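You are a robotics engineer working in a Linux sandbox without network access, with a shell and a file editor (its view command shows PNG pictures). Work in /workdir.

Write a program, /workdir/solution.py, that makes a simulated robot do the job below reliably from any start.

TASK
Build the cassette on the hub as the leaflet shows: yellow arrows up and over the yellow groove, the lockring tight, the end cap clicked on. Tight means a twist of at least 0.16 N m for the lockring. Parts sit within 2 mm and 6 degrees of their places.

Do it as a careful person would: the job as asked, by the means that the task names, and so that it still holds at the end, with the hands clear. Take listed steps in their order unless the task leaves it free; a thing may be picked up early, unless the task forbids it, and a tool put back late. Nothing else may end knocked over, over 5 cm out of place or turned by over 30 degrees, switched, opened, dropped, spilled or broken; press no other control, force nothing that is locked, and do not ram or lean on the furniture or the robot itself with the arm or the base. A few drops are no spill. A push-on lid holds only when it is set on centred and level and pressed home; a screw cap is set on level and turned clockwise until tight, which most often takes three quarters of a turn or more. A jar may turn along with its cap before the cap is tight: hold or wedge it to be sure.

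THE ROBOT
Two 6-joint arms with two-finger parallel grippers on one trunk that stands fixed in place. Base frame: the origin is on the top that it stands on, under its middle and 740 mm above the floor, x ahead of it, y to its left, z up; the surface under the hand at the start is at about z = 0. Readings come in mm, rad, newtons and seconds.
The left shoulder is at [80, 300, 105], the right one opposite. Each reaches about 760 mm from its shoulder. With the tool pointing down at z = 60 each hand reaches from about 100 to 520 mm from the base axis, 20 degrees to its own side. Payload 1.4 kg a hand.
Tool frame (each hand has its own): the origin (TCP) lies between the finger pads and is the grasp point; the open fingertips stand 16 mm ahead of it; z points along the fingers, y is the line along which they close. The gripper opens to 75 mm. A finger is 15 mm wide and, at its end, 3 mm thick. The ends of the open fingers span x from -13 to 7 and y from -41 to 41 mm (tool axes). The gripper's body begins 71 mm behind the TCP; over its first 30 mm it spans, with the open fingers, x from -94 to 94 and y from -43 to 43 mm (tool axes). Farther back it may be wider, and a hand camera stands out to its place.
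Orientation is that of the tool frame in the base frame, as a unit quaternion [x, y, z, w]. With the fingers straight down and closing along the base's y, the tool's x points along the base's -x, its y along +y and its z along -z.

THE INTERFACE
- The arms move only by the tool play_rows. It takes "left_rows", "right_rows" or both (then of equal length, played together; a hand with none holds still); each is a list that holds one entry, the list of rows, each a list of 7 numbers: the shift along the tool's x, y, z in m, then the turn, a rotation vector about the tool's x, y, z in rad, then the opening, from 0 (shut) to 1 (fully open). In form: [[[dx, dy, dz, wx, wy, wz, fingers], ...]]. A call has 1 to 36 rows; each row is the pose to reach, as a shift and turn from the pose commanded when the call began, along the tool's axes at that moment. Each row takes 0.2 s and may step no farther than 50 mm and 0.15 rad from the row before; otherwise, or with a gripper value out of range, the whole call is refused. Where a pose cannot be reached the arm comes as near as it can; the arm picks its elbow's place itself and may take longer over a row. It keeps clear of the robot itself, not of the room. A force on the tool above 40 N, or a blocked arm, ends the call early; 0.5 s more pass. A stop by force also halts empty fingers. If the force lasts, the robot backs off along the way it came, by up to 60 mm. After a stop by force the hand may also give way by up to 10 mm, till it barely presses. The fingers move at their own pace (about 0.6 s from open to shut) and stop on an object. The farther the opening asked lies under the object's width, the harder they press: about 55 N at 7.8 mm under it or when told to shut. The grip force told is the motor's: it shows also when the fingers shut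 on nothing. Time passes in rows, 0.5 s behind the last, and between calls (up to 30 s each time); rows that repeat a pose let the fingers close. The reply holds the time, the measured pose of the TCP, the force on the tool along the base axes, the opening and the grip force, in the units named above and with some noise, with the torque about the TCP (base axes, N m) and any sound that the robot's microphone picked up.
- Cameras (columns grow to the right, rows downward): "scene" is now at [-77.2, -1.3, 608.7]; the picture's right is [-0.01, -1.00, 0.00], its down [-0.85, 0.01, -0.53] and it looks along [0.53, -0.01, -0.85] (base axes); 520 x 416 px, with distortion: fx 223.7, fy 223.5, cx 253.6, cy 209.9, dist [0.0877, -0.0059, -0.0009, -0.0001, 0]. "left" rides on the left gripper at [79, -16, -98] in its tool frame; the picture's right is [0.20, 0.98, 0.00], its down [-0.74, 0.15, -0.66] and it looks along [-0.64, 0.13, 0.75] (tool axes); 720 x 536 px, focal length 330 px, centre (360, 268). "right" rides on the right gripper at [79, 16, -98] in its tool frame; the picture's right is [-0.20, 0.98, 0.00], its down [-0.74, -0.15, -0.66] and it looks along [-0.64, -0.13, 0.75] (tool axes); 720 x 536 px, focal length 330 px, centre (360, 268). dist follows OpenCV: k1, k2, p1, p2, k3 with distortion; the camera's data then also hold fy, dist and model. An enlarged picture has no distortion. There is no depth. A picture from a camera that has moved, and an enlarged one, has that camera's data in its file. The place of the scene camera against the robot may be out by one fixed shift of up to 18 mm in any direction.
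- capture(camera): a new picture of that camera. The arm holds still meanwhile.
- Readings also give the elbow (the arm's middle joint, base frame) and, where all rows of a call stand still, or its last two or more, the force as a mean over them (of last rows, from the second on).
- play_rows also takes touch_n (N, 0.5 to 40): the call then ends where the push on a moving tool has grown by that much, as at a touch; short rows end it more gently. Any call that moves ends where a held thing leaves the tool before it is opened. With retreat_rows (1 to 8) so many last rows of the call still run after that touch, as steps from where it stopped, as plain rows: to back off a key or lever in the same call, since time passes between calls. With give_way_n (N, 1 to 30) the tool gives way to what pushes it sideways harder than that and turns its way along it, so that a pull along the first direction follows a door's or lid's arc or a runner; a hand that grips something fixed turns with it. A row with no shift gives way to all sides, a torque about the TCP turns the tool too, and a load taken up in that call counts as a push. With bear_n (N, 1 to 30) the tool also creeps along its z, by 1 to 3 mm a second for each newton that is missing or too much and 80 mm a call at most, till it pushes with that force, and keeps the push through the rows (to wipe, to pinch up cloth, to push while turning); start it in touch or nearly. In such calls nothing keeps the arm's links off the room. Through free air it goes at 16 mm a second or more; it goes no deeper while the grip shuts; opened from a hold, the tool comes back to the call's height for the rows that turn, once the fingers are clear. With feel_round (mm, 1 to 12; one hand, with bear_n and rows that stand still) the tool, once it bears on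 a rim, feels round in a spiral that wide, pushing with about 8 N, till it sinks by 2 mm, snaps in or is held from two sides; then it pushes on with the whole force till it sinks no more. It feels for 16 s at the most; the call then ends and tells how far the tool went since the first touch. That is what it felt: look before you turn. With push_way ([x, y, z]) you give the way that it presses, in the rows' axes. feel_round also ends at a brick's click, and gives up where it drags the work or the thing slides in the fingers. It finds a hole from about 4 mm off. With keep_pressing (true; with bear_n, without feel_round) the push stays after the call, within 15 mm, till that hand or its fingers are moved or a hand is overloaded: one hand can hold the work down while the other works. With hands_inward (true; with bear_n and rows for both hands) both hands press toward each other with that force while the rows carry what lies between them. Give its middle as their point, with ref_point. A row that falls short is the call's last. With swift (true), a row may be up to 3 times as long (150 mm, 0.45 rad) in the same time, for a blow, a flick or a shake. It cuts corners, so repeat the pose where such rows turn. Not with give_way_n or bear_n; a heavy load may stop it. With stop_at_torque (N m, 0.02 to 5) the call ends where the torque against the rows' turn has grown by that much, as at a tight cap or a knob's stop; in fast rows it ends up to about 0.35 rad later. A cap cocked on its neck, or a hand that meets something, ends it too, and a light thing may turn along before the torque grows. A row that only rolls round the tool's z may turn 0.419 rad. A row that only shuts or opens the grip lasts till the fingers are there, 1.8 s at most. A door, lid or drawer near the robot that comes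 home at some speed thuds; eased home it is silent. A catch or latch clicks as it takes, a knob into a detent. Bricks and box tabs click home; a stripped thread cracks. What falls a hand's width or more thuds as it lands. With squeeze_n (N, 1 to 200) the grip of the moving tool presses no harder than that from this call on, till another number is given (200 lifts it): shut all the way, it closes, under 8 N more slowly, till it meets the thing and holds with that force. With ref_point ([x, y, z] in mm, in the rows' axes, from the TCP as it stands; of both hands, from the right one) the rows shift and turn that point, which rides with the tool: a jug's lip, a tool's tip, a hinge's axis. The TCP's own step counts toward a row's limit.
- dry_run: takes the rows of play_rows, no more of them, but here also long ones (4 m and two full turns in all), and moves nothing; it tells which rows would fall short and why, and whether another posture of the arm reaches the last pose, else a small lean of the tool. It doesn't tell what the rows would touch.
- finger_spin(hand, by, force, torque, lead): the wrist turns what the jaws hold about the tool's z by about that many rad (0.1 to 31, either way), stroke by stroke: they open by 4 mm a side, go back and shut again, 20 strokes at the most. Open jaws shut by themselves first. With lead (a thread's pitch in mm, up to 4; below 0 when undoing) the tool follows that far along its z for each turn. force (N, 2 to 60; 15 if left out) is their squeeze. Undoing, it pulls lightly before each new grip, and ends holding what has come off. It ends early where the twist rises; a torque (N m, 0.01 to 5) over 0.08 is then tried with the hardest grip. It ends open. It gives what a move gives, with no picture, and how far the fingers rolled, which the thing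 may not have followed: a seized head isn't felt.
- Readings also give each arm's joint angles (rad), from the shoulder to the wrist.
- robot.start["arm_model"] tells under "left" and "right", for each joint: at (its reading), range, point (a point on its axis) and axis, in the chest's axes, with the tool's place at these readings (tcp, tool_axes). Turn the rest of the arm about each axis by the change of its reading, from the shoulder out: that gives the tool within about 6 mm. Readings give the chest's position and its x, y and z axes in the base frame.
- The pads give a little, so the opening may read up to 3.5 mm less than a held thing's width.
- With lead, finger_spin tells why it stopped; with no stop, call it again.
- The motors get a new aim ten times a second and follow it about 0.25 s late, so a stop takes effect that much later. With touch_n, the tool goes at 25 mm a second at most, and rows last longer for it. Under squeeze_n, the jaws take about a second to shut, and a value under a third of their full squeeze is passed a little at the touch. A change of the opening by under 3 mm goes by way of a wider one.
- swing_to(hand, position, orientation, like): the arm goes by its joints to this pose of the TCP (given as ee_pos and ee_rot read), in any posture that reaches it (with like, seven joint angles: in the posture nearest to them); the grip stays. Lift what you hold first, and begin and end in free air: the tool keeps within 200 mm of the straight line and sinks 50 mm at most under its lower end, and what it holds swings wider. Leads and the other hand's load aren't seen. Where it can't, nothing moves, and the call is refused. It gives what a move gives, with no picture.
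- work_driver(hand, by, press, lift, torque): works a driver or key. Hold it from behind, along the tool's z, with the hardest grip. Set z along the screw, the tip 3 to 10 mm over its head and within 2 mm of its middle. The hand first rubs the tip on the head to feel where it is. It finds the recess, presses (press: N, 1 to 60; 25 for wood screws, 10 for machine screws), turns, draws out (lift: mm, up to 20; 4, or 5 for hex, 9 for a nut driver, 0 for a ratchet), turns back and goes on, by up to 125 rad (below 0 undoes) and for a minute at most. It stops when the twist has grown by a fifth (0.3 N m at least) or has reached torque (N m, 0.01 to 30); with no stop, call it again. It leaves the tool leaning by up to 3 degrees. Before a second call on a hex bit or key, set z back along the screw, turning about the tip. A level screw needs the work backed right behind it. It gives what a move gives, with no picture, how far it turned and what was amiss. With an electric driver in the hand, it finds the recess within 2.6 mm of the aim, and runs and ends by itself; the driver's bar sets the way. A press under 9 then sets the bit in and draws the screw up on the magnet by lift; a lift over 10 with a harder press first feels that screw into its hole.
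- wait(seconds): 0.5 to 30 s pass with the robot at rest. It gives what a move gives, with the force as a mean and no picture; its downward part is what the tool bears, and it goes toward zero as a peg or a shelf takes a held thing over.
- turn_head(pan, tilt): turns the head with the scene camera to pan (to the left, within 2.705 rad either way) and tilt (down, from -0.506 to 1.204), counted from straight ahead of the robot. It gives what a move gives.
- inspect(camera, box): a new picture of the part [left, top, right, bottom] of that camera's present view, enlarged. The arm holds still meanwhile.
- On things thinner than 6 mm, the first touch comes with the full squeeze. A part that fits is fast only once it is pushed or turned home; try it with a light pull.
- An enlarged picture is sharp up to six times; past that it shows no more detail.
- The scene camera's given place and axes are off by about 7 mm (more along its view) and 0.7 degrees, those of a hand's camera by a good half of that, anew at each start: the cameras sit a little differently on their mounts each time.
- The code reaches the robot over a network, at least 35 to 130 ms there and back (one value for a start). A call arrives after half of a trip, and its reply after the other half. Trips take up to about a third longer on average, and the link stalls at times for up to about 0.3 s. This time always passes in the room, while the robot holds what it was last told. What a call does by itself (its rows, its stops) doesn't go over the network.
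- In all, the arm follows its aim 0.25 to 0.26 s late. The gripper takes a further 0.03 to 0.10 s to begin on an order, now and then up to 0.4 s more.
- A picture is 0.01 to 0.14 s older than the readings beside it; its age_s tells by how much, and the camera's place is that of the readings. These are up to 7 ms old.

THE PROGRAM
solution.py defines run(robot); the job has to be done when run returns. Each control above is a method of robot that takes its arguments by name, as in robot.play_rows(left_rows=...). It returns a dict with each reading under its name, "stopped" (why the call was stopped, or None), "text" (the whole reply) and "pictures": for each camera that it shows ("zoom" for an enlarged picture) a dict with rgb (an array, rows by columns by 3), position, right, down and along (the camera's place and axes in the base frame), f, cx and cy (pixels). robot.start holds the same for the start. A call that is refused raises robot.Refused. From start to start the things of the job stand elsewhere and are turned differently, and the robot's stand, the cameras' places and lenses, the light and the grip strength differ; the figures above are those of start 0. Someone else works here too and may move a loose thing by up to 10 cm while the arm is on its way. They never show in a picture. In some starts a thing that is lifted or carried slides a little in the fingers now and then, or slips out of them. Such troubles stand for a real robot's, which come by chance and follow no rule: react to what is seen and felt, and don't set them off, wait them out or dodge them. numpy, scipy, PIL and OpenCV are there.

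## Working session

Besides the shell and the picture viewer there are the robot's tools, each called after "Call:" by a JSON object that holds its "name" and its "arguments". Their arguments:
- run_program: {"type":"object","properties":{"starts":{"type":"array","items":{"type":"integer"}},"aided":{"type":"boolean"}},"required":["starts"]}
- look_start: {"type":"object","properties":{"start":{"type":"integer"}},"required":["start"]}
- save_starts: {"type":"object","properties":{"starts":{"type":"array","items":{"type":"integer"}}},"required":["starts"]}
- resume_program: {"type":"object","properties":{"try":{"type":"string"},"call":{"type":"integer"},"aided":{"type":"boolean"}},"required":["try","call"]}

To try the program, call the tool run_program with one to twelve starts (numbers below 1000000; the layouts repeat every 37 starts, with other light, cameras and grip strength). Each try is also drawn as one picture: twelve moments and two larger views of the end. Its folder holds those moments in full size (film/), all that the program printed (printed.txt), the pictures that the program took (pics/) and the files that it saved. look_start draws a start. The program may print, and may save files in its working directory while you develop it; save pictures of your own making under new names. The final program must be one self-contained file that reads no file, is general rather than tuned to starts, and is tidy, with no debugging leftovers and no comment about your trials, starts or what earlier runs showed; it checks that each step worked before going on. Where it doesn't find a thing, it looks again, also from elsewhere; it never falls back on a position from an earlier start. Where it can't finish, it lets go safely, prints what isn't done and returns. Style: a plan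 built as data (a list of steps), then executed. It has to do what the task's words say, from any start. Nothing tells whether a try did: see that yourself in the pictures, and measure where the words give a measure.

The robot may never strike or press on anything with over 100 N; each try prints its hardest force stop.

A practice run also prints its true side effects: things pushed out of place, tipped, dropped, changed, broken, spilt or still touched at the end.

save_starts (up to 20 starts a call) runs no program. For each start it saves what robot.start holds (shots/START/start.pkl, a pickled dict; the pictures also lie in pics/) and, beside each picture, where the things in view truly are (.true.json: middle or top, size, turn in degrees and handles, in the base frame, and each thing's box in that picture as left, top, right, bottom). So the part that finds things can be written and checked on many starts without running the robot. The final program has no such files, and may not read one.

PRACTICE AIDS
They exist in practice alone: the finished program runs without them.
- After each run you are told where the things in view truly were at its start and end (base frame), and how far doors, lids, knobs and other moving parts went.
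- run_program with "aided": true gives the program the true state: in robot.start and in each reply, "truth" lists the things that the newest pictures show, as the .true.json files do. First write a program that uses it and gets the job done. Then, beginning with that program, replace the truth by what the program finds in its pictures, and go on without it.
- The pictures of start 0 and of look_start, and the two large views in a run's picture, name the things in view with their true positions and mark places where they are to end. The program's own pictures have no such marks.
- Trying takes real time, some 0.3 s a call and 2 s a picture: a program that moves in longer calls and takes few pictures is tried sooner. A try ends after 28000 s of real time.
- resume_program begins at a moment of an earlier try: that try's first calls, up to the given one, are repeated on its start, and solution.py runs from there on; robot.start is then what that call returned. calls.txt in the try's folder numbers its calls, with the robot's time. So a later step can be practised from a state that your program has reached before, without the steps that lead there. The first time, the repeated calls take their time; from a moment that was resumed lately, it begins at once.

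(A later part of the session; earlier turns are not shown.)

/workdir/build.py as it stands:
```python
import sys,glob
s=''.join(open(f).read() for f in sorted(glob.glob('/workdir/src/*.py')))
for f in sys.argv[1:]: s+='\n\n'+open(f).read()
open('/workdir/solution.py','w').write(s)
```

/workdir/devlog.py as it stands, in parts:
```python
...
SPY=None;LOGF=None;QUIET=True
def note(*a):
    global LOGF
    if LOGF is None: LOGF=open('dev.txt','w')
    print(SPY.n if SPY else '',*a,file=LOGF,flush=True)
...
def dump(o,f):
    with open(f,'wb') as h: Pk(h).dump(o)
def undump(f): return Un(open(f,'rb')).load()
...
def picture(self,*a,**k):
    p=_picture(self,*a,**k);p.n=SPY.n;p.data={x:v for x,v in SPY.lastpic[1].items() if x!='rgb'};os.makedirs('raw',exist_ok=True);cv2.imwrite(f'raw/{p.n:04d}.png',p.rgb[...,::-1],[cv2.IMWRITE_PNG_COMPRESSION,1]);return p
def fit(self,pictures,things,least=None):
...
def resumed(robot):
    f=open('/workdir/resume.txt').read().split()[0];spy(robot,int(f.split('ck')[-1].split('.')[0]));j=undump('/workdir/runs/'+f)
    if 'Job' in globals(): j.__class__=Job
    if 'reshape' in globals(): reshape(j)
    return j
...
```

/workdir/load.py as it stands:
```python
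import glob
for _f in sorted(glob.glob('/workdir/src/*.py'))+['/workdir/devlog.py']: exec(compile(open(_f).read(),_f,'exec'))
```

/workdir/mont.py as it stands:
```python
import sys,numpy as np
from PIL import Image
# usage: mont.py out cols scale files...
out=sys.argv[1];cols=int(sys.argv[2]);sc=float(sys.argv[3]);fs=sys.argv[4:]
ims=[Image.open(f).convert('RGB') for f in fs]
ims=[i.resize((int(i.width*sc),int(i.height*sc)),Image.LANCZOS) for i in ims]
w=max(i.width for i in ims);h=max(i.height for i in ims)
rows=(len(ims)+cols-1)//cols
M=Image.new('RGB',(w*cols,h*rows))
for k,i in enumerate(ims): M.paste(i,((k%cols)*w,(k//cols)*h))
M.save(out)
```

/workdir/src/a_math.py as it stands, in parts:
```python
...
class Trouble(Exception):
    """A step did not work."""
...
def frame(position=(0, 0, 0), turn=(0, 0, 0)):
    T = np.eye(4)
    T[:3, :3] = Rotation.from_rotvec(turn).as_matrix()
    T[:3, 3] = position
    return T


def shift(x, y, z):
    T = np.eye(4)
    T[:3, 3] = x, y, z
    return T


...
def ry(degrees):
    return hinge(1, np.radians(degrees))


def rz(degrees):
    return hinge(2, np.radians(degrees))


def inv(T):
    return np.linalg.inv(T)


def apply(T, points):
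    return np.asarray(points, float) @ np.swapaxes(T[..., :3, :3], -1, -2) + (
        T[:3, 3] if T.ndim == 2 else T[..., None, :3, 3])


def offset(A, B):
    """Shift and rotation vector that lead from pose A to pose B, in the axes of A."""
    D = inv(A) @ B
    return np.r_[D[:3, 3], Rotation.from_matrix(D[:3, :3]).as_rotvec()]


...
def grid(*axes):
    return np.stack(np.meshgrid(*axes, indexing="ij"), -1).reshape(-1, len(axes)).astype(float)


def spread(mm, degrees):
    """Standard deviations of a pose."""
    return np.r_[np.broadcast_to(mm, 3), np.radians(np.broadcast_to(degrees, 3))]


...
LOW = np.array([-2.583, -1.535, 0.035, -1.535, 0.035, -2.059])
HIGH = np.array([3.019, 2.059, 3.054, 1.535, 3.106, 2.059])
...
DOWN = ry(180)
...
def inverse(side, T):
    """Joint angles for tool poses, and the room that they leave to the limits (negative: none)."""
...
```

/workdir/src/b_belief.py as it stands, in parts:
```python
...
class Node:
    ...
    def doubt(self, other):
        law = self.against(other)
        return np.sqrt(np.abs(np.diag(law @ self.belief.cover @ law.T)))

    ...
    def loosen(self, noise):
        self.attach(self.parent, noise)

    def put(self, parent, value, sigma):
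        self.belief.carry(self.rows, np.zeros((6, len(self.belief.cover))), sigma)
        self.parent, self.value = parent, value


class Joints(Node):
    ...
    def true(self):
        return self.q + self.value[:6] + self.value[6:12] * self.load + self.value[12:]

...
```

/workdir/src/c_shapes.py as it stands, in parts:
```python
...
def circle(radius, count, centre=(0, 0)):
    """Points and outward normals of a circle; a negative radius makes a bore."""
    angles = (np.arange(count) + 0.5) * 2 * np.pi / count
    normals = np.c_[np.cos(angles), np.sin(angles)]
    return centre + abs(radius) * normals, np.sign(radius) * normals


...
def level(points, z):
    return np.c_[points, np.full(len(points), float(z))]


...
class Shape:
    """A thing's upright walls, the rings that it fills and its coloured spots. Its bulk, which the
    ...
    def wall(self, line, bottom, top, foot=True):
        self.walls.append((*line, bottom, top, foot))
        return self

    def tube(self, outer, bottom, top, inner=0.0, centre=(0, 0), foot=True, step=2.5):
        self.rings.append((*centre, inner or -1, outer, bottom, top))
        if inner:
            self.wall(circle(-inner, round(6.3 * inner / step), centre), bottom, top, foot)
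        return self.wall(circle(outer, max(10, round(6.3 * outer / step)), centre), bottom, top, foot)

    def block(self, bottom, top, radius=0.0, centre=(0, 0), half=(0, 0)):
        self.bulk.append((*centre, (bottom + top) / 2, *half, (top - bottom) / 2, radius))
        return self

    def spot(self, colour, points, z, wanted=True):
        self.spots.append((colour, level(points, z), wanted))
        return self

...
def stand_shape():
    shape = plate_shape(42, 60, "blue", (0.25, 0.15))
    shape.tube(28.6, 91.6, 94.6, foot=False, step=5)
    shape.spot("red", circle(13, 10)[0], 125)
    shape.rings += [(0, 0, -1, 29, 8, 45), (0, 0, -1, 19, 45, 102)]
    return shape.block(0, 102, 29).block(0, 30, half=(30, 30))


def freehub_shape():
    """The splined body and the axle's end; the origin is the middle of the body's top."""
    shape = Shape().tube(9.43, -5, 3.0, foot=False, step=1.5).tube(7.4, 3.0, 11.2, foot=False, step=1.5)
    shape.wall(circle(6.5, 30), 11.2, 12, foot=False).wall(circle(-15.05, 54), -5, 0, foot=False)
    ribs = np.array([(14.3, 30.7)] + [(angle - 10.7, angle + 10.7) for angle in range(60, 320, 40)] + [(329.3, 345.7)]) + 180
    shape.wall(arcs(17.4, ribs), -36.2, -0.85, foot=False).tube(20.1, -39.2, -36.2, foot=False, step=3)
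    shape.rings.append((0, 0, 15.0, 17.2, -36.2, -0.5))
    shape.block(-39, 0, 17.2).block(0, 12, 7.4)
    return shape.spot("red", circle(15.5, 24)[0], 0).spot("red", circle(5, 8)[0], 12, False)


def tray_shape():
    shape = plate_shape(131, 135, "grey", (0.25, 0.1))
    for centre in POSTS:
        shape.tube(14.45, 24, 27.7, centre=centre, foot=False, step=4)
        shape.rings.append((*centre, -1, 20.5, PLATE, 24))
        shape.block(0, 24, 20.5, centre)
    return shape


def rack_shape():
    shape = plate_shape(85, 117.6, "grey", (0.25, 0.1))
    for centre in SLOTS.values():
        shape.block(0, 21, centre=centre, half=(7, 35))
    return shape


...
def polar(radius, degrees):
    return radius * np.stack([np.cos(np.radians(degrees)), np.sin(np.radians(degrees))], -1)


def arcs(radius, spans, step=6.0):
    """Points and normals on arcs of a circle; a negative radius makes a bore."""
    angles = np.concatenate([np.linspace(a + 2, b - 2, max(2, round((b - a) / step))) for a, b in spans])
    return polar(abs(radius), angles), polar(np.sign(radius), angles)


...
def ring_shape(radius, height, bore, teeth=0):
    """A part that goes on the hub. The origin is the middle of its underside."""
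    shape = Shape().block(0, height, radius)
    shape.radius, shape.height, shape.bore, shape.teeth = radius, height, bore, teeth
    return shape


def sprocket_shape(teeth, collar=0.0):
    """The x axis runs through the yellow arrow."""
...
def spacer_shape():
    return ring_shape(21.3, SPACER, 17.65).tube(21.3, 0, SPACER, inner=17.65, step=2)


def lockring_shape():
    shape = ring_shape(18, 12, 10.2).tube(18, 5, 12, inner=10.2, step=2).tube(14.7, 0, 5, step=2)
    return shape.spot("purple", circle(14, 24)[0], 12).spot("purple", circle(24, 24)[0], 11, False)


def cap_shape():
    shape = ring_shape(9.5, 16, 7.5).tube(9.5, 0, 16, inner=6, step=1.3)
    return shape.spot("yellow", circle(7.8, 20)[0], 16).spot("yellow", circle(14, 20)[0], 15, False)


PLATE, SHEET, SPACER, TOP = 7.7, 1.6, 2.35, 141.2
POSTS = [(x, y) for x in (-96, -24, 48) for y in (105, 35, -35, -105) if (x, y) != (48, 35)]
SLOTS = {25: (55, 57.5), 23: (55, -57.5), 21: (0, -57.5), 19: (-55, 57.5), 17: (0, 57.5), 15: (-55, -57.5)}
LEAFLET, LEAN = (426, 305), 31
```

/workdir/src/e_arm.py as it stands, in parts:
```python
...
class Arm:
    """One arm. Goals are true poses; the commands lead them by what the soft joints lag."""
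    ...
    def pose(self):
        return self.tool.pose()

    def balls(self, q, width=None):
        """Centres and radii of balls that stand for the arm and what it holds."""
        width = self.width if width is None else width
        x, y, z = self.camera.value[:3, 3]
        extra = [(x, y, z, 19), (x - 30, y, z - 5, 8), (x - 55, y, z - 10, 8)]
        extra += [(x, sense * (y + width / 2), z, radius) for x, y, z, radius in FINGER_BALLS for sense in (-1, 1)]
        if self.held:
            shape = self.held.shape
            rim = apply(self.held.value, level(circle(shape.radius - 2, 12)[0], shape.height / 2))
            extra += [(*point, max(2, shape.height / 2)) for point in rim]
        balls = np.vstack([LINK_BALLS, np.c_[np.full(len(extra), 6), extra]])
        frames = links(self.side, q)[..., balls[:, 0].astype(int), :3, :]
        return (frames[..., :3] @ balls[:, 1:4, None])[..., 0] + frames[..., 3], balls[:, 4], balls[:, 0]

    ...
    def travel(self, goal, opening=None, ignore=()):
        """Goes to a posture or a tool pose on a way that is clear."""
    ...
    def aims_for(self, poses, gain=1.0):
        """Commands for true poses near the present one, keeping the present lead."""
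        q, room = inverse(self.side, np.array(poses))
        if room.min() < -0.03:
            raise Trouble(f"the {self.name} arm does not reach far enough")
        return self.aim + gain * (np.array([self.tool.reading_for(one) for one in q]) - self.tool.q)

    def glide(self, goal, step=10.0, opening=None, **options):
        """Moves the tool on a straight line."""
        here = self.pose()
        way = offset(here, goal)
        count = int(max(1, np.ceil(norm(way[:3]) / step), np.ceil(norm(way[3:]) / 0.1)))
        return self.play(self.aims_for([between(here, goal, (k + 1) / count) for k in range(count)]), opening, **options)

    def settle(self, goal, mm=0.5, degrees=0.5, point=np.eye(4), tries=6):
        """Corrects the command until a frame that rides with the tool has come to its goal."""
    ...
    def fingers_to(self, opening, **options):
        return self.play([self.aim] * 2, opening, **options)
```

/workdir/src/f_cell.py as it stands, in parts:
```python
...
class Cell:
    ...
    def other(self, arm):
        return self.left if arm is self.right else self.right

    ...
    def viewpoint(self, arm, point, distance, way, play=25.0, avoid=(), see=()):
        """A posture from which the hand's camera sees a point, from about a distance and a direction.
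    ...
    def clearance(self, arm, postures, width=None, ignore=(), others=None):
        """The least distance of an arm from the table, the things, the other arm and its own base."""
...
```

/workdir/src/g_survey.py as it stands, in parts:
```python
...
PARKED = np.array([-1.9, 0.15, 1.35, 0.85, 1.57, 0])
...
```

View /workdir/pics/m.png

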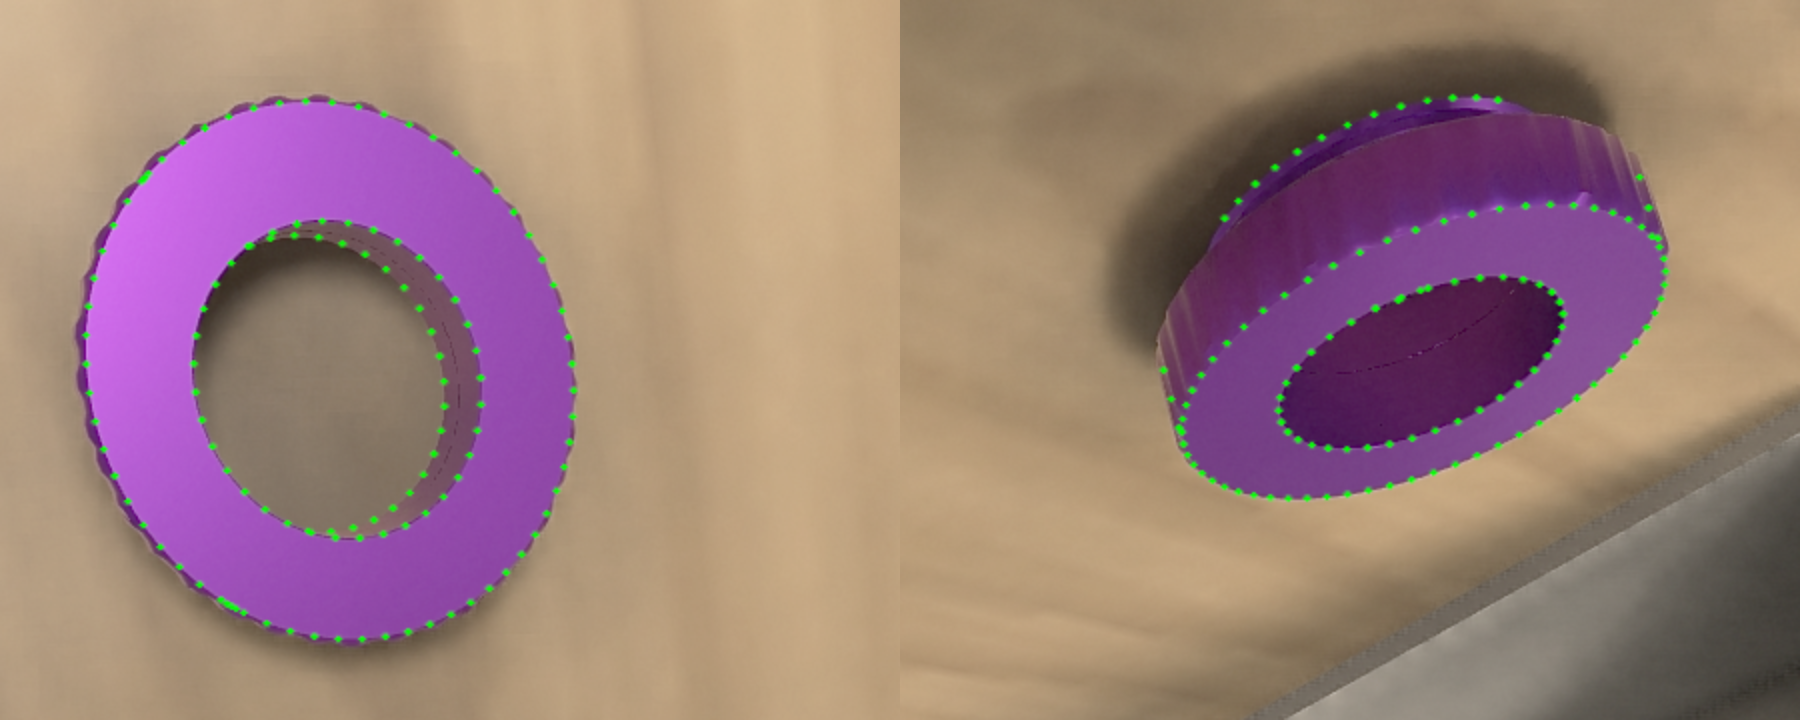

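```bash
cd /workdir && python - <<'E'
import re
s=open('src/c_shapes.py').read()
s=s.replace('''    shape = Shape().tube(9.43, -5, 3.0, foot=False, step=1.5).tube(7.4, 3.0, 11.2, foot=False, step=1.5)
    shape.wall(circle(6.5, 30), 11.2, 12, foot=False).wall(circle(-15.05, 54), -5, 0, foot=False)''','''    shape = Shape().tube(9.45, -5, 3.0, foot=False, step=1.5).tube(7.4, 3.0, 11.05, foot=False, step=1.5)
    shape.wall(circle(6.4, 30), 11.05, 12.05, foot=False).wall(circle(-15.0, 54), -5, 0, foot=False)''')
s=s.replace("shape.wall(arcs(17.4, ribs), -36.2, -0.85, foot=False).tube(20.1, -39.2, -36.2, foot=False, step=3)","shape.wall(arcs(17.1, ribs), -36.2, -0.6, foot=False).tube(20.1, -39.2, -36.2, foot=False, step=3)")
a=s.index('def lockring_shape');b=s.index('PLATE, SHEET')
s=s[:a]+'''def lockring_shape():
    shape = ring_shape(20, 12, 11.5).wall(circle(19.4, 60), 11, 12, foot=False).wall(circle(19.9, 40), 5, 5.1)
    shape.wall(circle(-11.5, 36), 0, 12).wall(circle(14.5, 40), 0, 1)
    shape.rings += [(0, 0, 11.5, 19.6, 5, 12), (0, 0, 11.5, 14.5, 0, 5)]
    return shape.spot("purple", circle(15.5, 24)[0], 12).spot("purple", circle(26, 24)[0], 11, False)


def cap_shape():
    shape = ring_shape(9.5, 16, 7.5).tube(9.45, 0, 16, step=1.3).wall(circle(-6.1, 30), 12, 16, foot=False)
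    return shape.spot("yellow", circle(7.8, 20)[0], 16).spot("yellow", circle(15, 20)[0], 15, False)


'''+s[b:]
s=s.replace("shape.rings.append((*centre, -1, 20.5, PLATE, 24))\n        shape.block(0, 24, 20.5, centre)","shape.rings.append((*centre, -1, 19.8, PLATE, 24))\n        shape.block(0, 24, 19.8, centre)")
open('src/c_shapes.py','w').write(s)

s=open('src/e_arm.py').read()
s=s.replace('''    def balls(self, q, width=None):''','''    def solve(self, poses):
        """True joint angles for tool poses, and the room that the motors keep to their limits."""
        q, room = inverse(self.side, poses)
        read = q - (self.tool.true() - self.tool.q)
        return q, np.minimum(room + 0.04, np.minimum(read - LOW, HIGH - read).min(-1))

    def balls(self, q, width=None):''')
s=s.replace('''        q, room = inverse(self.side, np.array(poses))
        if room.min() < -0.03:''','''        q, room = self.solve(np.array(poses))
        if room.min() < -0.01:''')
open('src/e_arm.py','w').write(s)
E
cat > src/h_grips.py <<'E'


# --------------------------------------------------------------------------------------- grips

class Grips:
    """Ways to hold a part: poses of the tool in the part's frame, with their costs. A pinch holds
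    the two faces; the other grips hold the rim from above. Grips of the same style differ only
    by a turn about the part's axis."""

    def __init__(self, poses, costs, styles, width, opening, squeeze, pinch=False):
        self.poses, self.costs, self.styles = poses, costs, styles
        self.width, self.opening, self.squeeze, self.pinch = width, opening, squeeze, pinch

    def __getitem__(self, k):
        return Grips(self.poses[k], self.costs[k], self.styles[k], self.width, self.opening, self.squeeze, self.pinch)

    def backed_off(self, mm):
        """The tool on its way to the grip."""
        return self.poses @ shift(0, 0, -mm) if self.pinch else shift(0, 0, mm) @ self.poses


def pinch_grips(shape):
    turn, aside, roll = grid(np.arange(-180, 180, 5), [-30, -15, 0, 15, 30], [-90, 90]).T
    tips = np.tile(shift(0, 0, shape.height - SHEET / 2), (len(turn), 1, 1))
    tips[:, 0, 3] = 21.5 + 5 * np.abs(np.sin(np.radians(aside)))
    poses = rz(turn) @ tips @ rz(aside) @ ry(-90) @ rz(roll) @ shift(1.5, 0, -16)
    return Grips(poses, np.abs(aside) * 3 / shape.teeth ** 2, aside + roll * 10, SHEET, 22, 200, True)


def rim_grips(shape, height, depth, squeeze):
    """Grips across the part at a height, with the finger tips reaching deeper by depth. On a
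    sprocket the pads meet two teeth."""
    turns, beside = np.arange(0, 360, 10.0), 0.0
    if shape.teeth:
        count = shape.teeth * (1 + shape.teeth % 2)
        turns = 360 / count * (np.arange(count) + shape.teeth % 2 / 2) + 90
        beside = shape.teeth % 2 * 2.2
    turn, lean = grid(turns, [20, 27, 34, 42, 50]).T
    middles = np.tile(shift(0, 0, height), (len(turn), 1, 1))
    if beside:
        middles[:, 0, 3] = beside * np.sign(np.sin(np.radians((turn + 90) * shape.teeth)))
    tips = np.tile(shift(0, 0, depth), (len(turn), 1, 1))
    lowest = 3 * np.sin(np.radians(lean)) + 15.2 * np.cos(np.radians(lean))
    tips[:, 2, 3] = lowest - depth
    tips[:, 0, 3] = -np.tan(np.radians(lean)) * (lowest - depth) - 0.8 / np.cos(np.radians(lean))
    poses = rz(turn) @ middles @ tips @ ry(-lean) @ DOWN
    return Grips(poses, np.abs(lean - 27) / 40, lean, 2 * shape.radius, 2 * shape.radius + 12, squeeze)
E
cat > t.py <<'E'
exec(open('load.py').read())
for N in (13,14):
    sh=sprocket_shape(N);g=rim_grips(sh,.8,5,20)
    for k in (1,6,11):
        H=g.poses[k];print(N,g.styles[k],'contact in tool',end=' ')
        # teeth nearest to pads in tool frame
        tips=level(polar(sh.radius,np.arange(N)*360/N),.8);t=apply(inv(H),tips);i=np.argsort(-abs(t[:,1]))[:2];print(t[i].ravel())
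g=rim_grips(spacer_shape(),1.2,3,20)
for k in range(5): print(g.styles[k],apply(inv(g.poses[k]),(0,0,1.2)),apply(g.poses[k],[(5,0,13),(3,0,15.2),(-7,0,16)])[:,2])
g=pinch_grips(sprocket_shape(25));k=36*10+4;print(g.poses[k],g.poses[k+1])
E
python t.py
```

```text
13 27.0 contact in tool [  0.3  -28.33  10.96   0.3   28.33  10.96]
13 27.0 contact in tool [ -1.9  -28.33  12.09  -1.9   28.33  12.09]
13 27.0 contact in tool [  0.3  -28.33  10.96   0.3   28.33  10.96]
14 27.0 contact in tool [ -0.8  -30.54  11.52  -0.8   30.54  11.52]
14 27.0 contact in tool [ -0.8  -30.54  11.52  -0.8   30.54  11.52]
14 27.0 contact in tool [ -0.8   30.54  11.52  -0.8  -30.54  11.52]
20.0 [-0.8   0.   13.39] [-0.42 -1.8   0.87]
27.0 [-0.8   0.   13.77] [-0.75 -1.8   2.03]
34.0 [-0.8   0.   14.14] [-1.09 -1.8   3.13]
42.0 [-0.8   0.   14.58] [-1.5 -1.8  4.3]
50.0 [-0.8   0.   15.06] [-1.92 -1.8   5.35]
[[ 0.   0.  -1.  37.5]
 [-1.   0.   0.  -1.5]
 [ 0.   1.   0.   0.8]
 [ 0.   0.   0.   1. ]] [[ 0.  -0.  -1.  37.5]
 [ 1.   0.   0.   1.5]
 [ 0.  -1.   0.   0.8]
 [ 0.   0.   0.   1. ]]
```

```bash
cd /workdir && cat > src/i_handling.py <<'E'


# ------------------------------------------------------------------------------------ handling

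RESTING = np.r_[-0.6, PARKED[1:]]
SEAT_TURN = rz(180)


class Handling(Survey):
    """Takes parts and carries them."""

    def go(self, arm, goal, opening=None, ignore=()):
        """Travels, and lets the other arm make way if need be."""
        try:
            q = goal if goal.ndim == 1 else arm.solve(goal)[0]
            if self.clearance(arm, q[None], opening, ignore)[0] < min(25, self.clearance(arm, q[None], opening, ignore, [])[0]):
                raise Trouble("the other arm is in the way")
            arm.travel(goal, opening, ignore)
        except Trouble:
            self.other(arm).travel(RESTING)
            arm.travel(goal, opening, ignore)

    def rate(self, arm, poses, width, ignore, needed):
        """How good each of some ways is. A way is a column of tool poses; each row has to keep the
        distance in needed. A way that cannot be gone gets minus infinity."""
        q, room = arm.solve(poses)
        room = room.min(0)
        able = np.flatnonzero(room > 0.05)
        rating = np.full(len(room), -np.inf)
        if len(able):
            spare = np.min([self.clearance(arm, row[able], width, ignore, []) - least for row, least in zip(q, needed)], 0)
            rating[able] = np.where(spare > 0, np.sqrt(np.minimum(room[able] / 0.4, 1)) + 0.7 * np.sqrt(np.clip(spare / 15, 0, 1)), -np.inf)
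        return rating

    def rate_picks(self, arm, part, grips):
        here = part.pose()
        poses = np.array([here @ grips.poses, here @ grips.backed_off(35), shift(0, 0, 35) @ here @ grips.poses])
        return self.rate(arm, poses, grips.opening, (part, part.parent), (2, 8, 8)) - grips.costs

    def over_hub(self, height):
        return self.hub.pose() @ shift(0, 0, height) @ SEAT_TURN

    def rate_places(self, arm, grips):
        poses = np.array([self.over_hub(-7) @ grips.poses, self.over_hub(25) @ grips.poses, self.over_hub(-5) @ grips.backed_off(35)])
        return self.rate(arm, poses, grips.opening, [thing for thing in self.things if self.hub in (thing, thing.parent)], (5, 10, 8)) - grips.costs

    def look_round(self, arm):
        """Places a hand against the fixtures."""
        return self.fit([self.picture(arm.camera)], self.fixtures)

    def look_at(self, arm, part, along=()):
        middle = apply(part.pose(), (0, 0, part.shape.height / 2))
        return self.fit([self.picture(arm.camera, middle, part.shape.radius + 8)], [part, *along], {part: 0.3})

    def take(self, arm, part, grip):
        self.go(arm, part.pose() @ grip.backed_off(35), grip.opening, (part,))
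        self.look_round(arm)
        if not self.look_at(arm, part, [part.parent]):
            raise Trouble(f"the {part.name} is not where it was")
        arm.glide(part.pose() @ grip.backed_off(20 if grip.pinch else 10))
        arm.settle(part.pose() @ grip.backed_off(20 if grip.pinch else 8), 1.2, 1.0)
        self.look_at(arm, part, [part.parent])
        arm.glide(part.pose() @ grip.poses, 4)
        arm.settle(part.pose() @ grip.poses, 0.8, 1.0)
        arm.fingers_to(0, squeeze_n=grip.squeeze)
        self.clasp(arm, part, grip)
        arm.glide(shift(0, 0, 35) @ arm.pose(), 6)

    def clasp(self, arm, part, grip):
        """Lets a part ride with a hand, centred between its pads."""
        ideal, believed = inv(grip.poses), inv(arm.pose()) @ part.pose()
        turn = offset(ideal, believed)[3:] * ([0, 0, 1] if grip.pinch else [1, 1, 0])
        value = ideal @ frame(turn=turn)
        value[[0, 2], 3] = believed[[0, 2], 3]
        part.put(arm.tool, value, spread((1.2, 1.2, 0.5), (0.8, 0.8, 2)) if grip.pinch else spread(0.8, (2.5, 2.5, 2.5)))
        arm.held = part
E
cat >> devlog.py <<'E'
def deg(o): return np.r_[o[:3],np.degrees(o[3:])]
def reshape(j):
    j.hub.shape=freehub_shape();j.tray.shape=tray_shape();j.stand.shape=stand_shape();j.rack.shape=rack_shape()
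    for k,t in j.parts.items():
        if k[0]=='s': t.shape=spacer_shape()
        elif k[0] in '12': t.shape=sprocket_shape(int(k),SPACER if int(k)<13 else 0)
_play=Arm.play;LAG=[]
def play(self,aims,opening=None,**o):
    a0,q0=self.aim,self.tool.q;r=_play(self,aims,opening,**o);LAG.append((SPY.n,self.side,a0,q0,np.array(aims),self.tool.q,self.force,self.torque,o))
    note('   play',self.name[0],len(aims),'lag',np.degrees(np.array(aims)[-1]-self.tool.q),'F',self.force,'w',self.width,'g',self.grip,o or '');return r
Arm.play=play
def finish(): pickle.dump(SPY.log,open('calls.pkl','wb'));pickle.dump(LAG,open('lag.pkl','wb'))
def ck(j): dump(j,f'ck{SPY.n}.pkl');note('CHECKPOINT')
E
cat > t.py <<'E'
exec(open('load.py').read())
j=undump('runs/014_start0/ck37.pkl');j.__class__=Handling;reshape(j)
for k in('25','23','21','19','17','15'):
    p=j.parts[k];g=pinch_grips(p.shape);t=time.time()
    for a in j.arms:
        r1=j.rate_picks(a,p,g);r2=j.rate_places(a,g);b=np.minimum(r1,r2)+.2*(r1+r2);i=b.argmax()
        print(k,a.name,np.isfinite(r1).sum(),np.isfinite(r2).sum(),np.isfinite(b).sum(),r1[i],r2[i],i//10*5-180,g.styles[i],time.time()-t)
for k in('s1','s2','s6','s7','14','13','12','11'):
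    p=j.parts[k];g=rim_grips(p.shape,p.shape.height-.8,4,20);t=time.time()
    for a in j.arms:
        r1=j.rate_picks(a,p,g);r2=j.rate_places(a,g);b=np.minimum(r1,r2)+.2*(r1+r2);i=b.argmax()
        print(k,a.name,np.isfinite(r1).sum(),np.isfinite(r2).sum(),np.isfinite(b).sum(),r1[i],r2[i],i//5,g.styles[i],time.time()-t)
E
python t.py
```

```text
25 right 0 118 0 -inf -inf -180 -930.0 0.14110016822814941
25 left 65 115 40 1.2349515505121311 1.2197272552880718 0 -900.0 0.27324461936950684
23 right 0 118 0 -inf -inf -180 -930.0 0.06066441535949707
23 left 64 115 17 1.192572410506243 1.2197272552880718 0 -900.0 0.18698573112487793
21 right 10 118 0 -inf -inf -180 -930.0 0.08247542381286621
21 left 93 115 21 1.2712458425402255 1.3022152782320897 0 900.0 0.2268061637878418
19 right 18 118 0 -inf -inf -180 -930.0 0.07171058654785156
19 left 70 115 58 1.342820500003579 1.3791192969001165 -5 900.0 0.20411252975463867
17 right 0 118 0 -inf -inf -180 -930.0 0.07087874412536621
17 left 71 115 63 1.3796690970053285 1.3777209039237481 -5 -900.0 0.20488786697387695
15 right 54 118 0 -inf -inf -180 -930.0 0.07306432723999023
15 left 75 115 20 1.3260198400971548 1.3791192969001165 -5 900.0 0.2148270606994629
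s1 right 89 67 0 1.2561021547106719 -inf 0 20.0 0.06553363800048828
s1 left 44 54 0 -inf -inf 0 20.0 0.11636781692504883
s2 right 68 67 0 1.525 -inf 0 20.0 0.06318211555480957
s2 left 18 54 0 -inf -inf 0 20.0 0.10529851913452148
s6 right 80 67 16 1.589302689048672 1.4953334569431391 27 27.0 0.058800458908081055
s6 left 0 54 0 -inf -inf 0 20.0 0.08163118362426758
s7 right 90 67 18 1.5893026890486706 1.4953334569431391 27 27.0 0.06006479263305664
s7 left 0 54 0 -inf -inf 0 20.0 0.08166027069091797
14 right 35 26 23 1.642096362570037 1.7 6 27.0 0.03159737586975098
14 left 8 21 8 1.4992215743171513 1.525 3 34.0 0.05345940589904785
13 right 67 49 47 1.7 1.7 9 27.0 0.047685861587524414
13 left 46 40 38 1.7 1.6443985886691936 2 27.0 0.08874797821044922
12 right 30 20 14 1.7 1.7 4 27.0 0.027464866638183594
12 left 0 18 0 -inf -inf 0 20.0 0.039359092712402344
11 right 49 40 21 1.6862082872878337 1.7 7 27.0 0.040387630462646484
11 left 8 34 6 1.325 1.2952972221394026 21 42.0 0.06547093391418457
```

```bash
cd /workdir && cat > x3.py <<'E'
class Job(Handling):
    def watch(self,arm,part,own=True):
        w=self.other(arm);mid=(self.hub.pose()[:3,3]+part.pose()[:3,3])/2
        pics=[self.picture(w.camera,mid,min(part.shape.radius,36)+4)]
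        if own: pics.append(self.picture(arm.camera,mid,42))
        b=deg(offset(self.over_hub(0),part.pose()))
        part.loosen(spread(.15,.25))
        ok=self.fit(pics,[part,self.hub],{part:.3})
        note('WATCH',b,'->',deg(offset(self.over_hub(0),part.pose())),'doubt',deg(part.doubt(self.hub)),'G',deg(offset(self.G0,part.value)))
        return ok
def run(robot):
    j=resumed(robot);L=j.left;R=j.right
    try:
        p=j.parts['25'];g=pinch_grips(p.shape)
        L.travel(j.viewpoint(L,apply(j.rack.pose(),(0,0,50)),260,(-1,0,.9),15))
        j.look_round(L)
        for k in SLOTS: j.look_at(L,j.parts[str(k)],[j.rack])
        r1=j.rate_picks(L,p,g);r2=j.rate_places(L,g);i=(np.minimum(r1,r2)+.2*(r1+r2)).argmax()
        j.take(L,p,g[i]);j.G0=p.value
        j.picture(L.camera)
        ways=[L.solve(j.over_hub(h)@inv(p.value))[0] for h in(40,0,-25)]
        j.go(R,j.viewpoint(R,j.hub.pose()[:3,3],160,(0,-.35,1),12,avoid=ways))
        j.look_round(R);j.fit([j.picture(R.camera,apply(j.hub.pose(),(0,0,-8)),32)],[j.hub,j.stand])
        j.go(L,j.over_hub(32)@inv(p.value))
        j.look_round(L);j.watch(L,p)
        ck(j)
        L.glide(j.over_hub(8)@inv(p.value),5);note('at',deg(offset(j.over_hub(0),p.pose())))
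        j.watch(L,p)
        for _ in range(3):
            L.settle(j.over_hub(4),.4,.4,p.value,3);j.watch(L,p)
        ck(j)
        for h in(1,-2,-5,-8):
            L.glide(j.over_hub(h)@inv(p.value),1);j.watch(L,p)
        ck(j)
    finally: finish()
E
python build.py devlog.py x3.py; cat resume.txt
```

```text
014_start0/ck37.pkl
```

Call:
{"name": "resume_program", "arguments": {"try": "014_start0", "call": 37}}

```text
start 0: the program ran to its end; ended at 143 s after 62 calls; force stops 0; side effects: cst is still touched; picture: runs/016_start0/film.png
truly, at the start (base frame, mm): twenty-five tooth sprocket middle [387.0, 243.0, 61.0], turned 90.0 degrees; cassette spacer middle [256.0, -210.0, 25.0], turned -90.0 degrees; twenty-three tooth sprocket middle [388.0, 128.0, 57.0], turned 90.0 degrees; cassette spacer middle [256.0, -350.0, 25.0], turned -90.0 degrees; twenty-one tooth sprocket middle [333.0, 128.0, 53.0], turned 90.0 degrees; cassette spacer middle [328.0, -140.0, 25.0], turned -90.0 degrees; nineteen tooth sprocket middle [278.0, 243.0, 49.0], turned 90.0 degrees; cassette spacer middle [328.0, -280.0, 25.0], turned -90.0 degrees; seventeen tooth sprocket middle [333.0, 243.0, 44.0], turned 90.0 degrees; cassette spacer middle [400.0, -140.0, 25.0], turned -90.0 degrees; fifteen tooth sprocket middle [278.0, 128.0, 40.0], turned 90.0 degrees; cassette spacer middle [400.0, -280.0, 25.0], turned -90.0 degrees; fourteen tooth sprocket middle [328.0, -210.0, 25.0], turned -122.0 degrees; cassette spacer middle [400.0, -350.0, 25.0], turned -90.0 degrees; thirteen tooth sprocket middle [256.0, -140.0, 25.0], turned -99.0 degrees; twelve tooth sprocket middle [328.0, -350.0, 26.0], turned -76.0 degrees
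truly, at the end (base frame, mm): twenty-five tooth sprocket middle [348.0, -30.0, 134.0], turned -91.0 degrees; cassette spacer middle [256.0, -210.0, 25.0], turned -90.0 degrees; twenty-three tooth sprocket middle [388.0, 128.0, 57.0], turned 90.0 degrees; cassette spacer middle [256.0, -350.0, 25.0], turned -90.0 degrees; twenty-one tooth sprocket middle [333.0, 128.0, 53.0], turned 90.0 degrees; cassette spacer middle [328.0, -140.0, 25.0], turned -90.0 degrees; cassette spacer middle [328.0, -280.0, 25.0], turned -90.0 degrees; cassette spacer middle [400.0, -140.0, 25.0], turned -90.0 degrees; fifteen tooth sprocket middle [278.0, 128.0, 40.0], turned 90.0 degrees; cassette spacer middle [400.0, -280.0, 25.0], turned -90.0 degrees; fourteen tooth sprocket middle [328.0, -210.0, 25.0], turned -122.0 degrees; cassette spacer middle [400.0, -350.0, 25.0], turned -90.0 degrees; thirteen tooth sprocket middle [256.0, -140.0, 25.0], turned -99.0 degrees; twelve tooth sprocket middle [328.0, -350.0, 26.0], turned -76.0 degrees; eleven tooth sprocket middle [256.0, -280.0, 26.0], turned -53.0 degrees; lockring middle [524.0, -287.0, 6.0], turned 161.0 degrees
```

```bash
cd /workdir/runs/016_start0 && cut -c1-230 dev.txt; ls fit
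```

```text
38    play l 18 lag [-0.06  0.12  0.2  -0.09 -0.45 -0.25] F [2.3 0.3 4.4] w 75.0 g 0.1 
39 fit ['leftx1.0'] OK hub q0.74 d3.1/0.4 rack q0.36 d2.4/0.4 t0.5
40 fit ['leftx4.0'] OK 25-tooth  q0.60 d2.6/1.4 t0.4
41 fit ['leftx3.8'] OK 23-tooth  q0.48 d3.1/1.3 t0.2
42 fit ['leftx3.4'] OK 21-tooth  q0.50 d2.8/1.2 t0.2
43 fit ['leftx3.5'] OK 19-tooth  q0.45 d1.6/1.0 rack q0.17 d0.3/0.0 t0.3
44 fit ['leftx4.8'] OK 17-tooth  q0.56 d1.5/1.1 t0.2
45 fit ['leftx3.5'] OK 15-tooth  q0.47 d2.3/1.4 rack q0.37 d0.1/0.1 t0.3
46    play l 20 lag [ 0.12  0.12 -0.17  0.22  0.24  0.05] F [ 5.  -1.3  1.9] w 22.1 g 0.1 
47 fit ['leftx1.0'] OK rack q0.76 d4.0/0.8 t0.2
48 fit ['leftx2.3'] OK 25-tooth  q0.49 d0.9/0.7 rack q0.78 d0.4/0.3 t0.4
49    play l 2 lag [ 0.05  0.16  0.41 -0.51 -0.1  -0.32] F [-5.3  1.8 -1.3] w 22.1 g 0.0 
50    play l 1 lag [ 0.08  0.2   0.34 -0.47 -0.02 -0.01] F [0.6 0.2 1.3] w 22.1 g 0.0 
51 fit ['leftx2.2'] OK 25-tooth  q0.48 d0.8/0.2 rack q0.73 d0.8/0.2 t0.3
52    play l 6 lag [ 0.    0.09  0.58 -0.51 -0.03  0.1 ] F [ 1.1 -0.4  1.3] w 22.1 g 0.1 
53    play l 1 lag [-0.02  0.05  0.71 -0.55 -0.03  0.21] F [ 0.3 -0.5  0.6] w 22.1 g 0.1 
54    play l 1 lag [-0.08 -0.05  0.51 -0.44 -0.04  0.11] F [-0.2  0.6  0.7] w 22.1 g 0.2 
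55    play l 1 lag [-0.12 -0.13  0.44 -0.38 -0.05  0.09] F [0.  0.5 1. ] w 22.1 g 0.1 
56    play l 1 lag [-0.29 -0.18  0.37 -0.31 -0.16  0.1 ] F [ 4.8 -0.2  2.3] w 22.1 g 0.1 
57    play l 1 lag [-0.17 -0.18  0.21 -0.13 -0.18  0.1 ] F [-0.4 -0.2 -0.1] w 22.1 g 0.0 
58    play l 1 lag [-0.17 -0.26  0.19 -0.02 -0.21  0.05] F [-1.6 -0.4 -0.5] w 22.1 g 0.0 
59    play l 2 lag [-0.19 -0.32  0.27 -0.04 -0.21 -0.29] F [-1.4  0.2 -0.7] w 1.1 g 55.2 {'squeeze_n': 200}
60    play l 6 lag [-0.33 -0.27 -0.32  0.37  0.1  -0.25] F [ 5.6 -0.7  1.1] w 1.1 g 55.1 
62    play r 18 lag [ 0.38 -0.34  0.2  -0.12 -0.13  0.48] F [ 5.2 -0.5  3.3] w 75.0 g 0.0 
63 fit ['rightx1.0'] OK hub q0.73 d2.4/0.2 freehub q0.73 d1.9/0.2 tray q0.74 d2.2/0.2 rack q0.33 d2.6/0.2 t0.4
64 fit ['rightx5.1'] OK freehub q0.56 d0.9/0.2 hub q0.53 d0.7/0.2 t0.1
65    play r 18 lag [-0.15 -0.03  0.49 -0.59  0.06 -0.17] F [-3.7  1.7 -2.6] w 75.0 g 0.0 
66    play l 35 lag [ 0.19 -0.14 -0.07 -0.35  0.43  0.71] F [ 1.  -1.4  1.3] w 1.1 g 55.0 
67 fit ['leftx1.0'] OK hub q0.39 d6.2/1.9 freehub q0.58 d3.6/1.9 tray q0.58 d10.7/1.9 rack q0.49 d7.7/1.9 t0.4
69 fit ['rightx1.0', 'leftx2.9'] OK 25-tooth  q0.57 d0.8/0.3 freehub q0.47 d0.1/0.0 t0.6
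69 WATCH [-3.57  0.72 27.13 -2.89 -0.31 -0.02] -> [-3.73  1.39 27.07 -3.18 -0.14 -0.04] doubt [0.48 0.25 0.12 0.15 0.14 0.36] G [-0.09  0.7   0.09 -0.32  0.14 -0.  ]
69 CHECKPOINT
70    play l 4 lag [ 0.43  0.1   0.06 -1.2   0.58  0.49] F [0.1 0.3 0.4] w 1.1 g 55.2 
70 at [-1.33 -0.46  7.87 -0.25 -0.15  0.09]
72 fit ['rightx1.0', 'leftx2.9'] OK 25-tooth  q0.56 d0.8/0.1 freehub q0.39 d0.1/0.0 t0.5
72 WATCH [-1.33 -0.46  7.87 -0.25 -0.15  0.09] -> [-1.3  -1.23  7.73 -0.3  -0.17  0.21] doubt [0.4  0.23 0.12 0.18 0.13 0.37] G [ 0.18  0.76  0.12 -0.28  0.14 -0.05]
73    play l 1 lag [ 0.27  0.53  0.15 -2.09  0.41  0.17] F [0.5 0.1 1.2] w 1.1 g 54.9 
74    play l 1 lag [ 0.36  0.61  0.22 -2.28  0.45  0.1 ] F [-0.3  2.2  0.7] w 1.1 g 54.8 
75    play l 1 lag [ 0.22  0.66  0.17 -2.42  0.38 -0.05] F [-0.5  0.2 -0.9] w 1.1 g 54.7 
77 fit ['rightx1.0', 'leftx2.9'] OK 25-tooth  q0.60 d1.2/0.3 freehub q0.34 d0.0/0.0 t0.5
77 WATCH [ 0.64  0.15  4.08 -0.   -0.07 -0.04] -> [ 0.81 -0.09  2.91 -0.3  -0.18  0.  ] doubt [0.36 0.21 0.11 0.19 0.13 0.37] G [ 0.36  0.85  0.13 -0.3   0.11 -0.03]
78    play l 1 lag [ 0.02 -0.41  0.03 -0.19  0.09  0.7 ] F [0.  3.4 2.5] w 1.1 g 54.7 
79    play l 1 lag [ 0.01 -0.57 -0.1  -0.59  0.08  0.33] F [ 0.6  0.6 -1.4] w 1.1 g 54.9 
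80    play l 1 lag [ 0.11 -0.34 -0.27 -0.9   0.16  0.24] F [-0.8  2.9 -0.9] w 1.1 g 55.4 
82 fit ['rightx1.0', 'leftx2.9'] OK 25-tooth  q0.58 d1.1/0.2 freehub q0.37 d0.0/0.0 t0.5
82 WATCH [-0.03 -1.06  2.52 -0.21 -0.12  0.03] -> [-0.9  -1.67  2.3  -0.2  -0.14  0.24] doubt [0.32 0.2  0.11 0.2  0.13 0.38] G [ 0.33  0.83  0.12 -0.28  0.11  0.02]
83    play l 1 lag [ 0.15 -0.42 -0.26 -0.18 -0.19  0.39] F [-0.9  0.4  2.1] w 1.1 g 54.9 
84    play l 1 lag [-0.02  0.13 -0.25 -1.94 -0.06 -0.55] F [ 1.3  0.3 -1.3] w 1.1 g 55.6 
85    play l 1 lag [ 0.04  0.16 -0.4  -0.61  0.08  0.57] F [-1.3  0.7  0.6] w 1.1 g 55.0 
87 fit ['rightx1.0', 'leftx2.9'] OK 25-tooth  q0.59 d1.0/0.2 freehub q0.41 d0.1/0.0 t0.6
87 WATCH [ 0.35 -0.16  6.48  0.06  0.27 -0.15] -> [-0.58 -0.36  6.16 -0.09  0.24 -0.08] doubt [0.31 0.2  0.11 0.2  0.13 0.38] G [ 0.38  0.88  0.14 -0.28  0.1  -0.01]
87 CHECKPOINT
88    play l 6 lag [ 0.05 -0.38 -0.29  0.44  0.24  1.05] F [-0.1  0.5  0.4] w 1.1 g 54.7 
90 fit ['rightx1.0', 'leftx2.9'] OK 25-tooth  q0.56 d0.6/0.1 freehub q0.36 d0.1/0.0 t0.2
90 WATCH [-0.15  1.27  0.92  0.12  0.2  -0.15] -> [-0.39  0.85  1.28  0.16  0.23 -0.05] doubt [0.3  0.19 0.11 0.19 0.13 0.38] G [ 0.46  0.91  0.15 -0.27  0.12 -0.01]
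91    play l 4 lag [ 0.26 -0.46 -0.02  0.51  0.34  0.97] F [-0.3 -2.8  0.8] w 1.1 g 55.4 
93 fit ['rightx1.0', 'leftx2.9'] OK 25-tooth  q0.59 d0.2/0.1 freehub q0.26 d0.0/0.0 t0.2
93 WATCH [-1.42  0.32 -0.72  0.34  0.08  0.1 ] -> [-1.22  0.35 -0.77  0.29  0.07  0.12] doubt [0.32 0.21 0.1  0.18 0.13 0.39] G [ 0.5   0.91  0.17 -0.3   0.1   0.02]
94    play l 5 lag [ 0.07 -0.46 -0.1   0.47  0.17  0.77] F [-0.2  2.3  2.8] w 1.1 g 54.6 
96 fit ['rightx1.0', 'leftx2.9'] OK 25-tooth  q0.59 d1.1/0.2 freehub q0.40 d0.0/0.0 t0.3
96 WATCH [ 1.02  0.08 -5.39  0.08 -0.04 -0.02] -> [ 1.61  0.69 -4.67  0.15  0.06 -0.13] doubt [0.29 0.18 0.1  0.17 0.13 0.39] G [ 0.56  0.94  0.19 -0.35  0.14  0.03]
97    play l 4 lag [-0.02 -0.12 -0.17 -0.52  0.23  0.49] F [ 1.  -1.   0.7] w 1.1 g 54.4 
99 fit ['rightx1.0', 'leftx2.9'] OK 25-tooth  q0.61 d0.4/0.1 freehub q0.42 d0.0/0.0 t0.4
99 WATCH [ 0.71  0.19 -9.09 -0.43 -0.23 -0.15] -> [ 1.09  0.31 -9.03 -0.49 -0.25 -0.2 ] doubt [0.3  0.2  0.1  0.16 0.13 0.39] G [ 0.63  0.96  0.2  -0.39  0.11  0.02]
99 CHECKPOINT
0039.jpg
0039.pkl
0040.jpg
0040.pkl
0041.jpg
0041.pkl
0042.jpg
0042.pkl
0043.jpg
0043.pkl
0044.jpg
0044.pkl
0045.jpg
0045.pkl
0047.jpg
0047.pkl
0048.jpg
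0048.pkl
0051.jpg
0051.pkl
0063.jpg
0063.pkl
0064.jpg
0064.pkl
0067.jpg
0067.pkl
0069.jpg
0069.pkl
0072.jpg
0072.pkl
0077.jpg
0077.pkl
0082.jpg
0082.pkl
0087.jpg
0087.pkl
0090.jpg
0090.pkl
0093.jpg
0093.pkl
0096.jpg
0096.pkl
0099.jpg
0099.pkl
```

```bash
cd /workdir && python mont.py pics/m.png 2 0.65 runs/016_start0/fit/{0069,0099}.jpg && python mont.py pics/m2.png 3 0.8 runs/016_start0/fit/{0039,0047,0051,0063,0067}.jpg runs/016_start0/raw/0061.png
```

```text
(no output)
```

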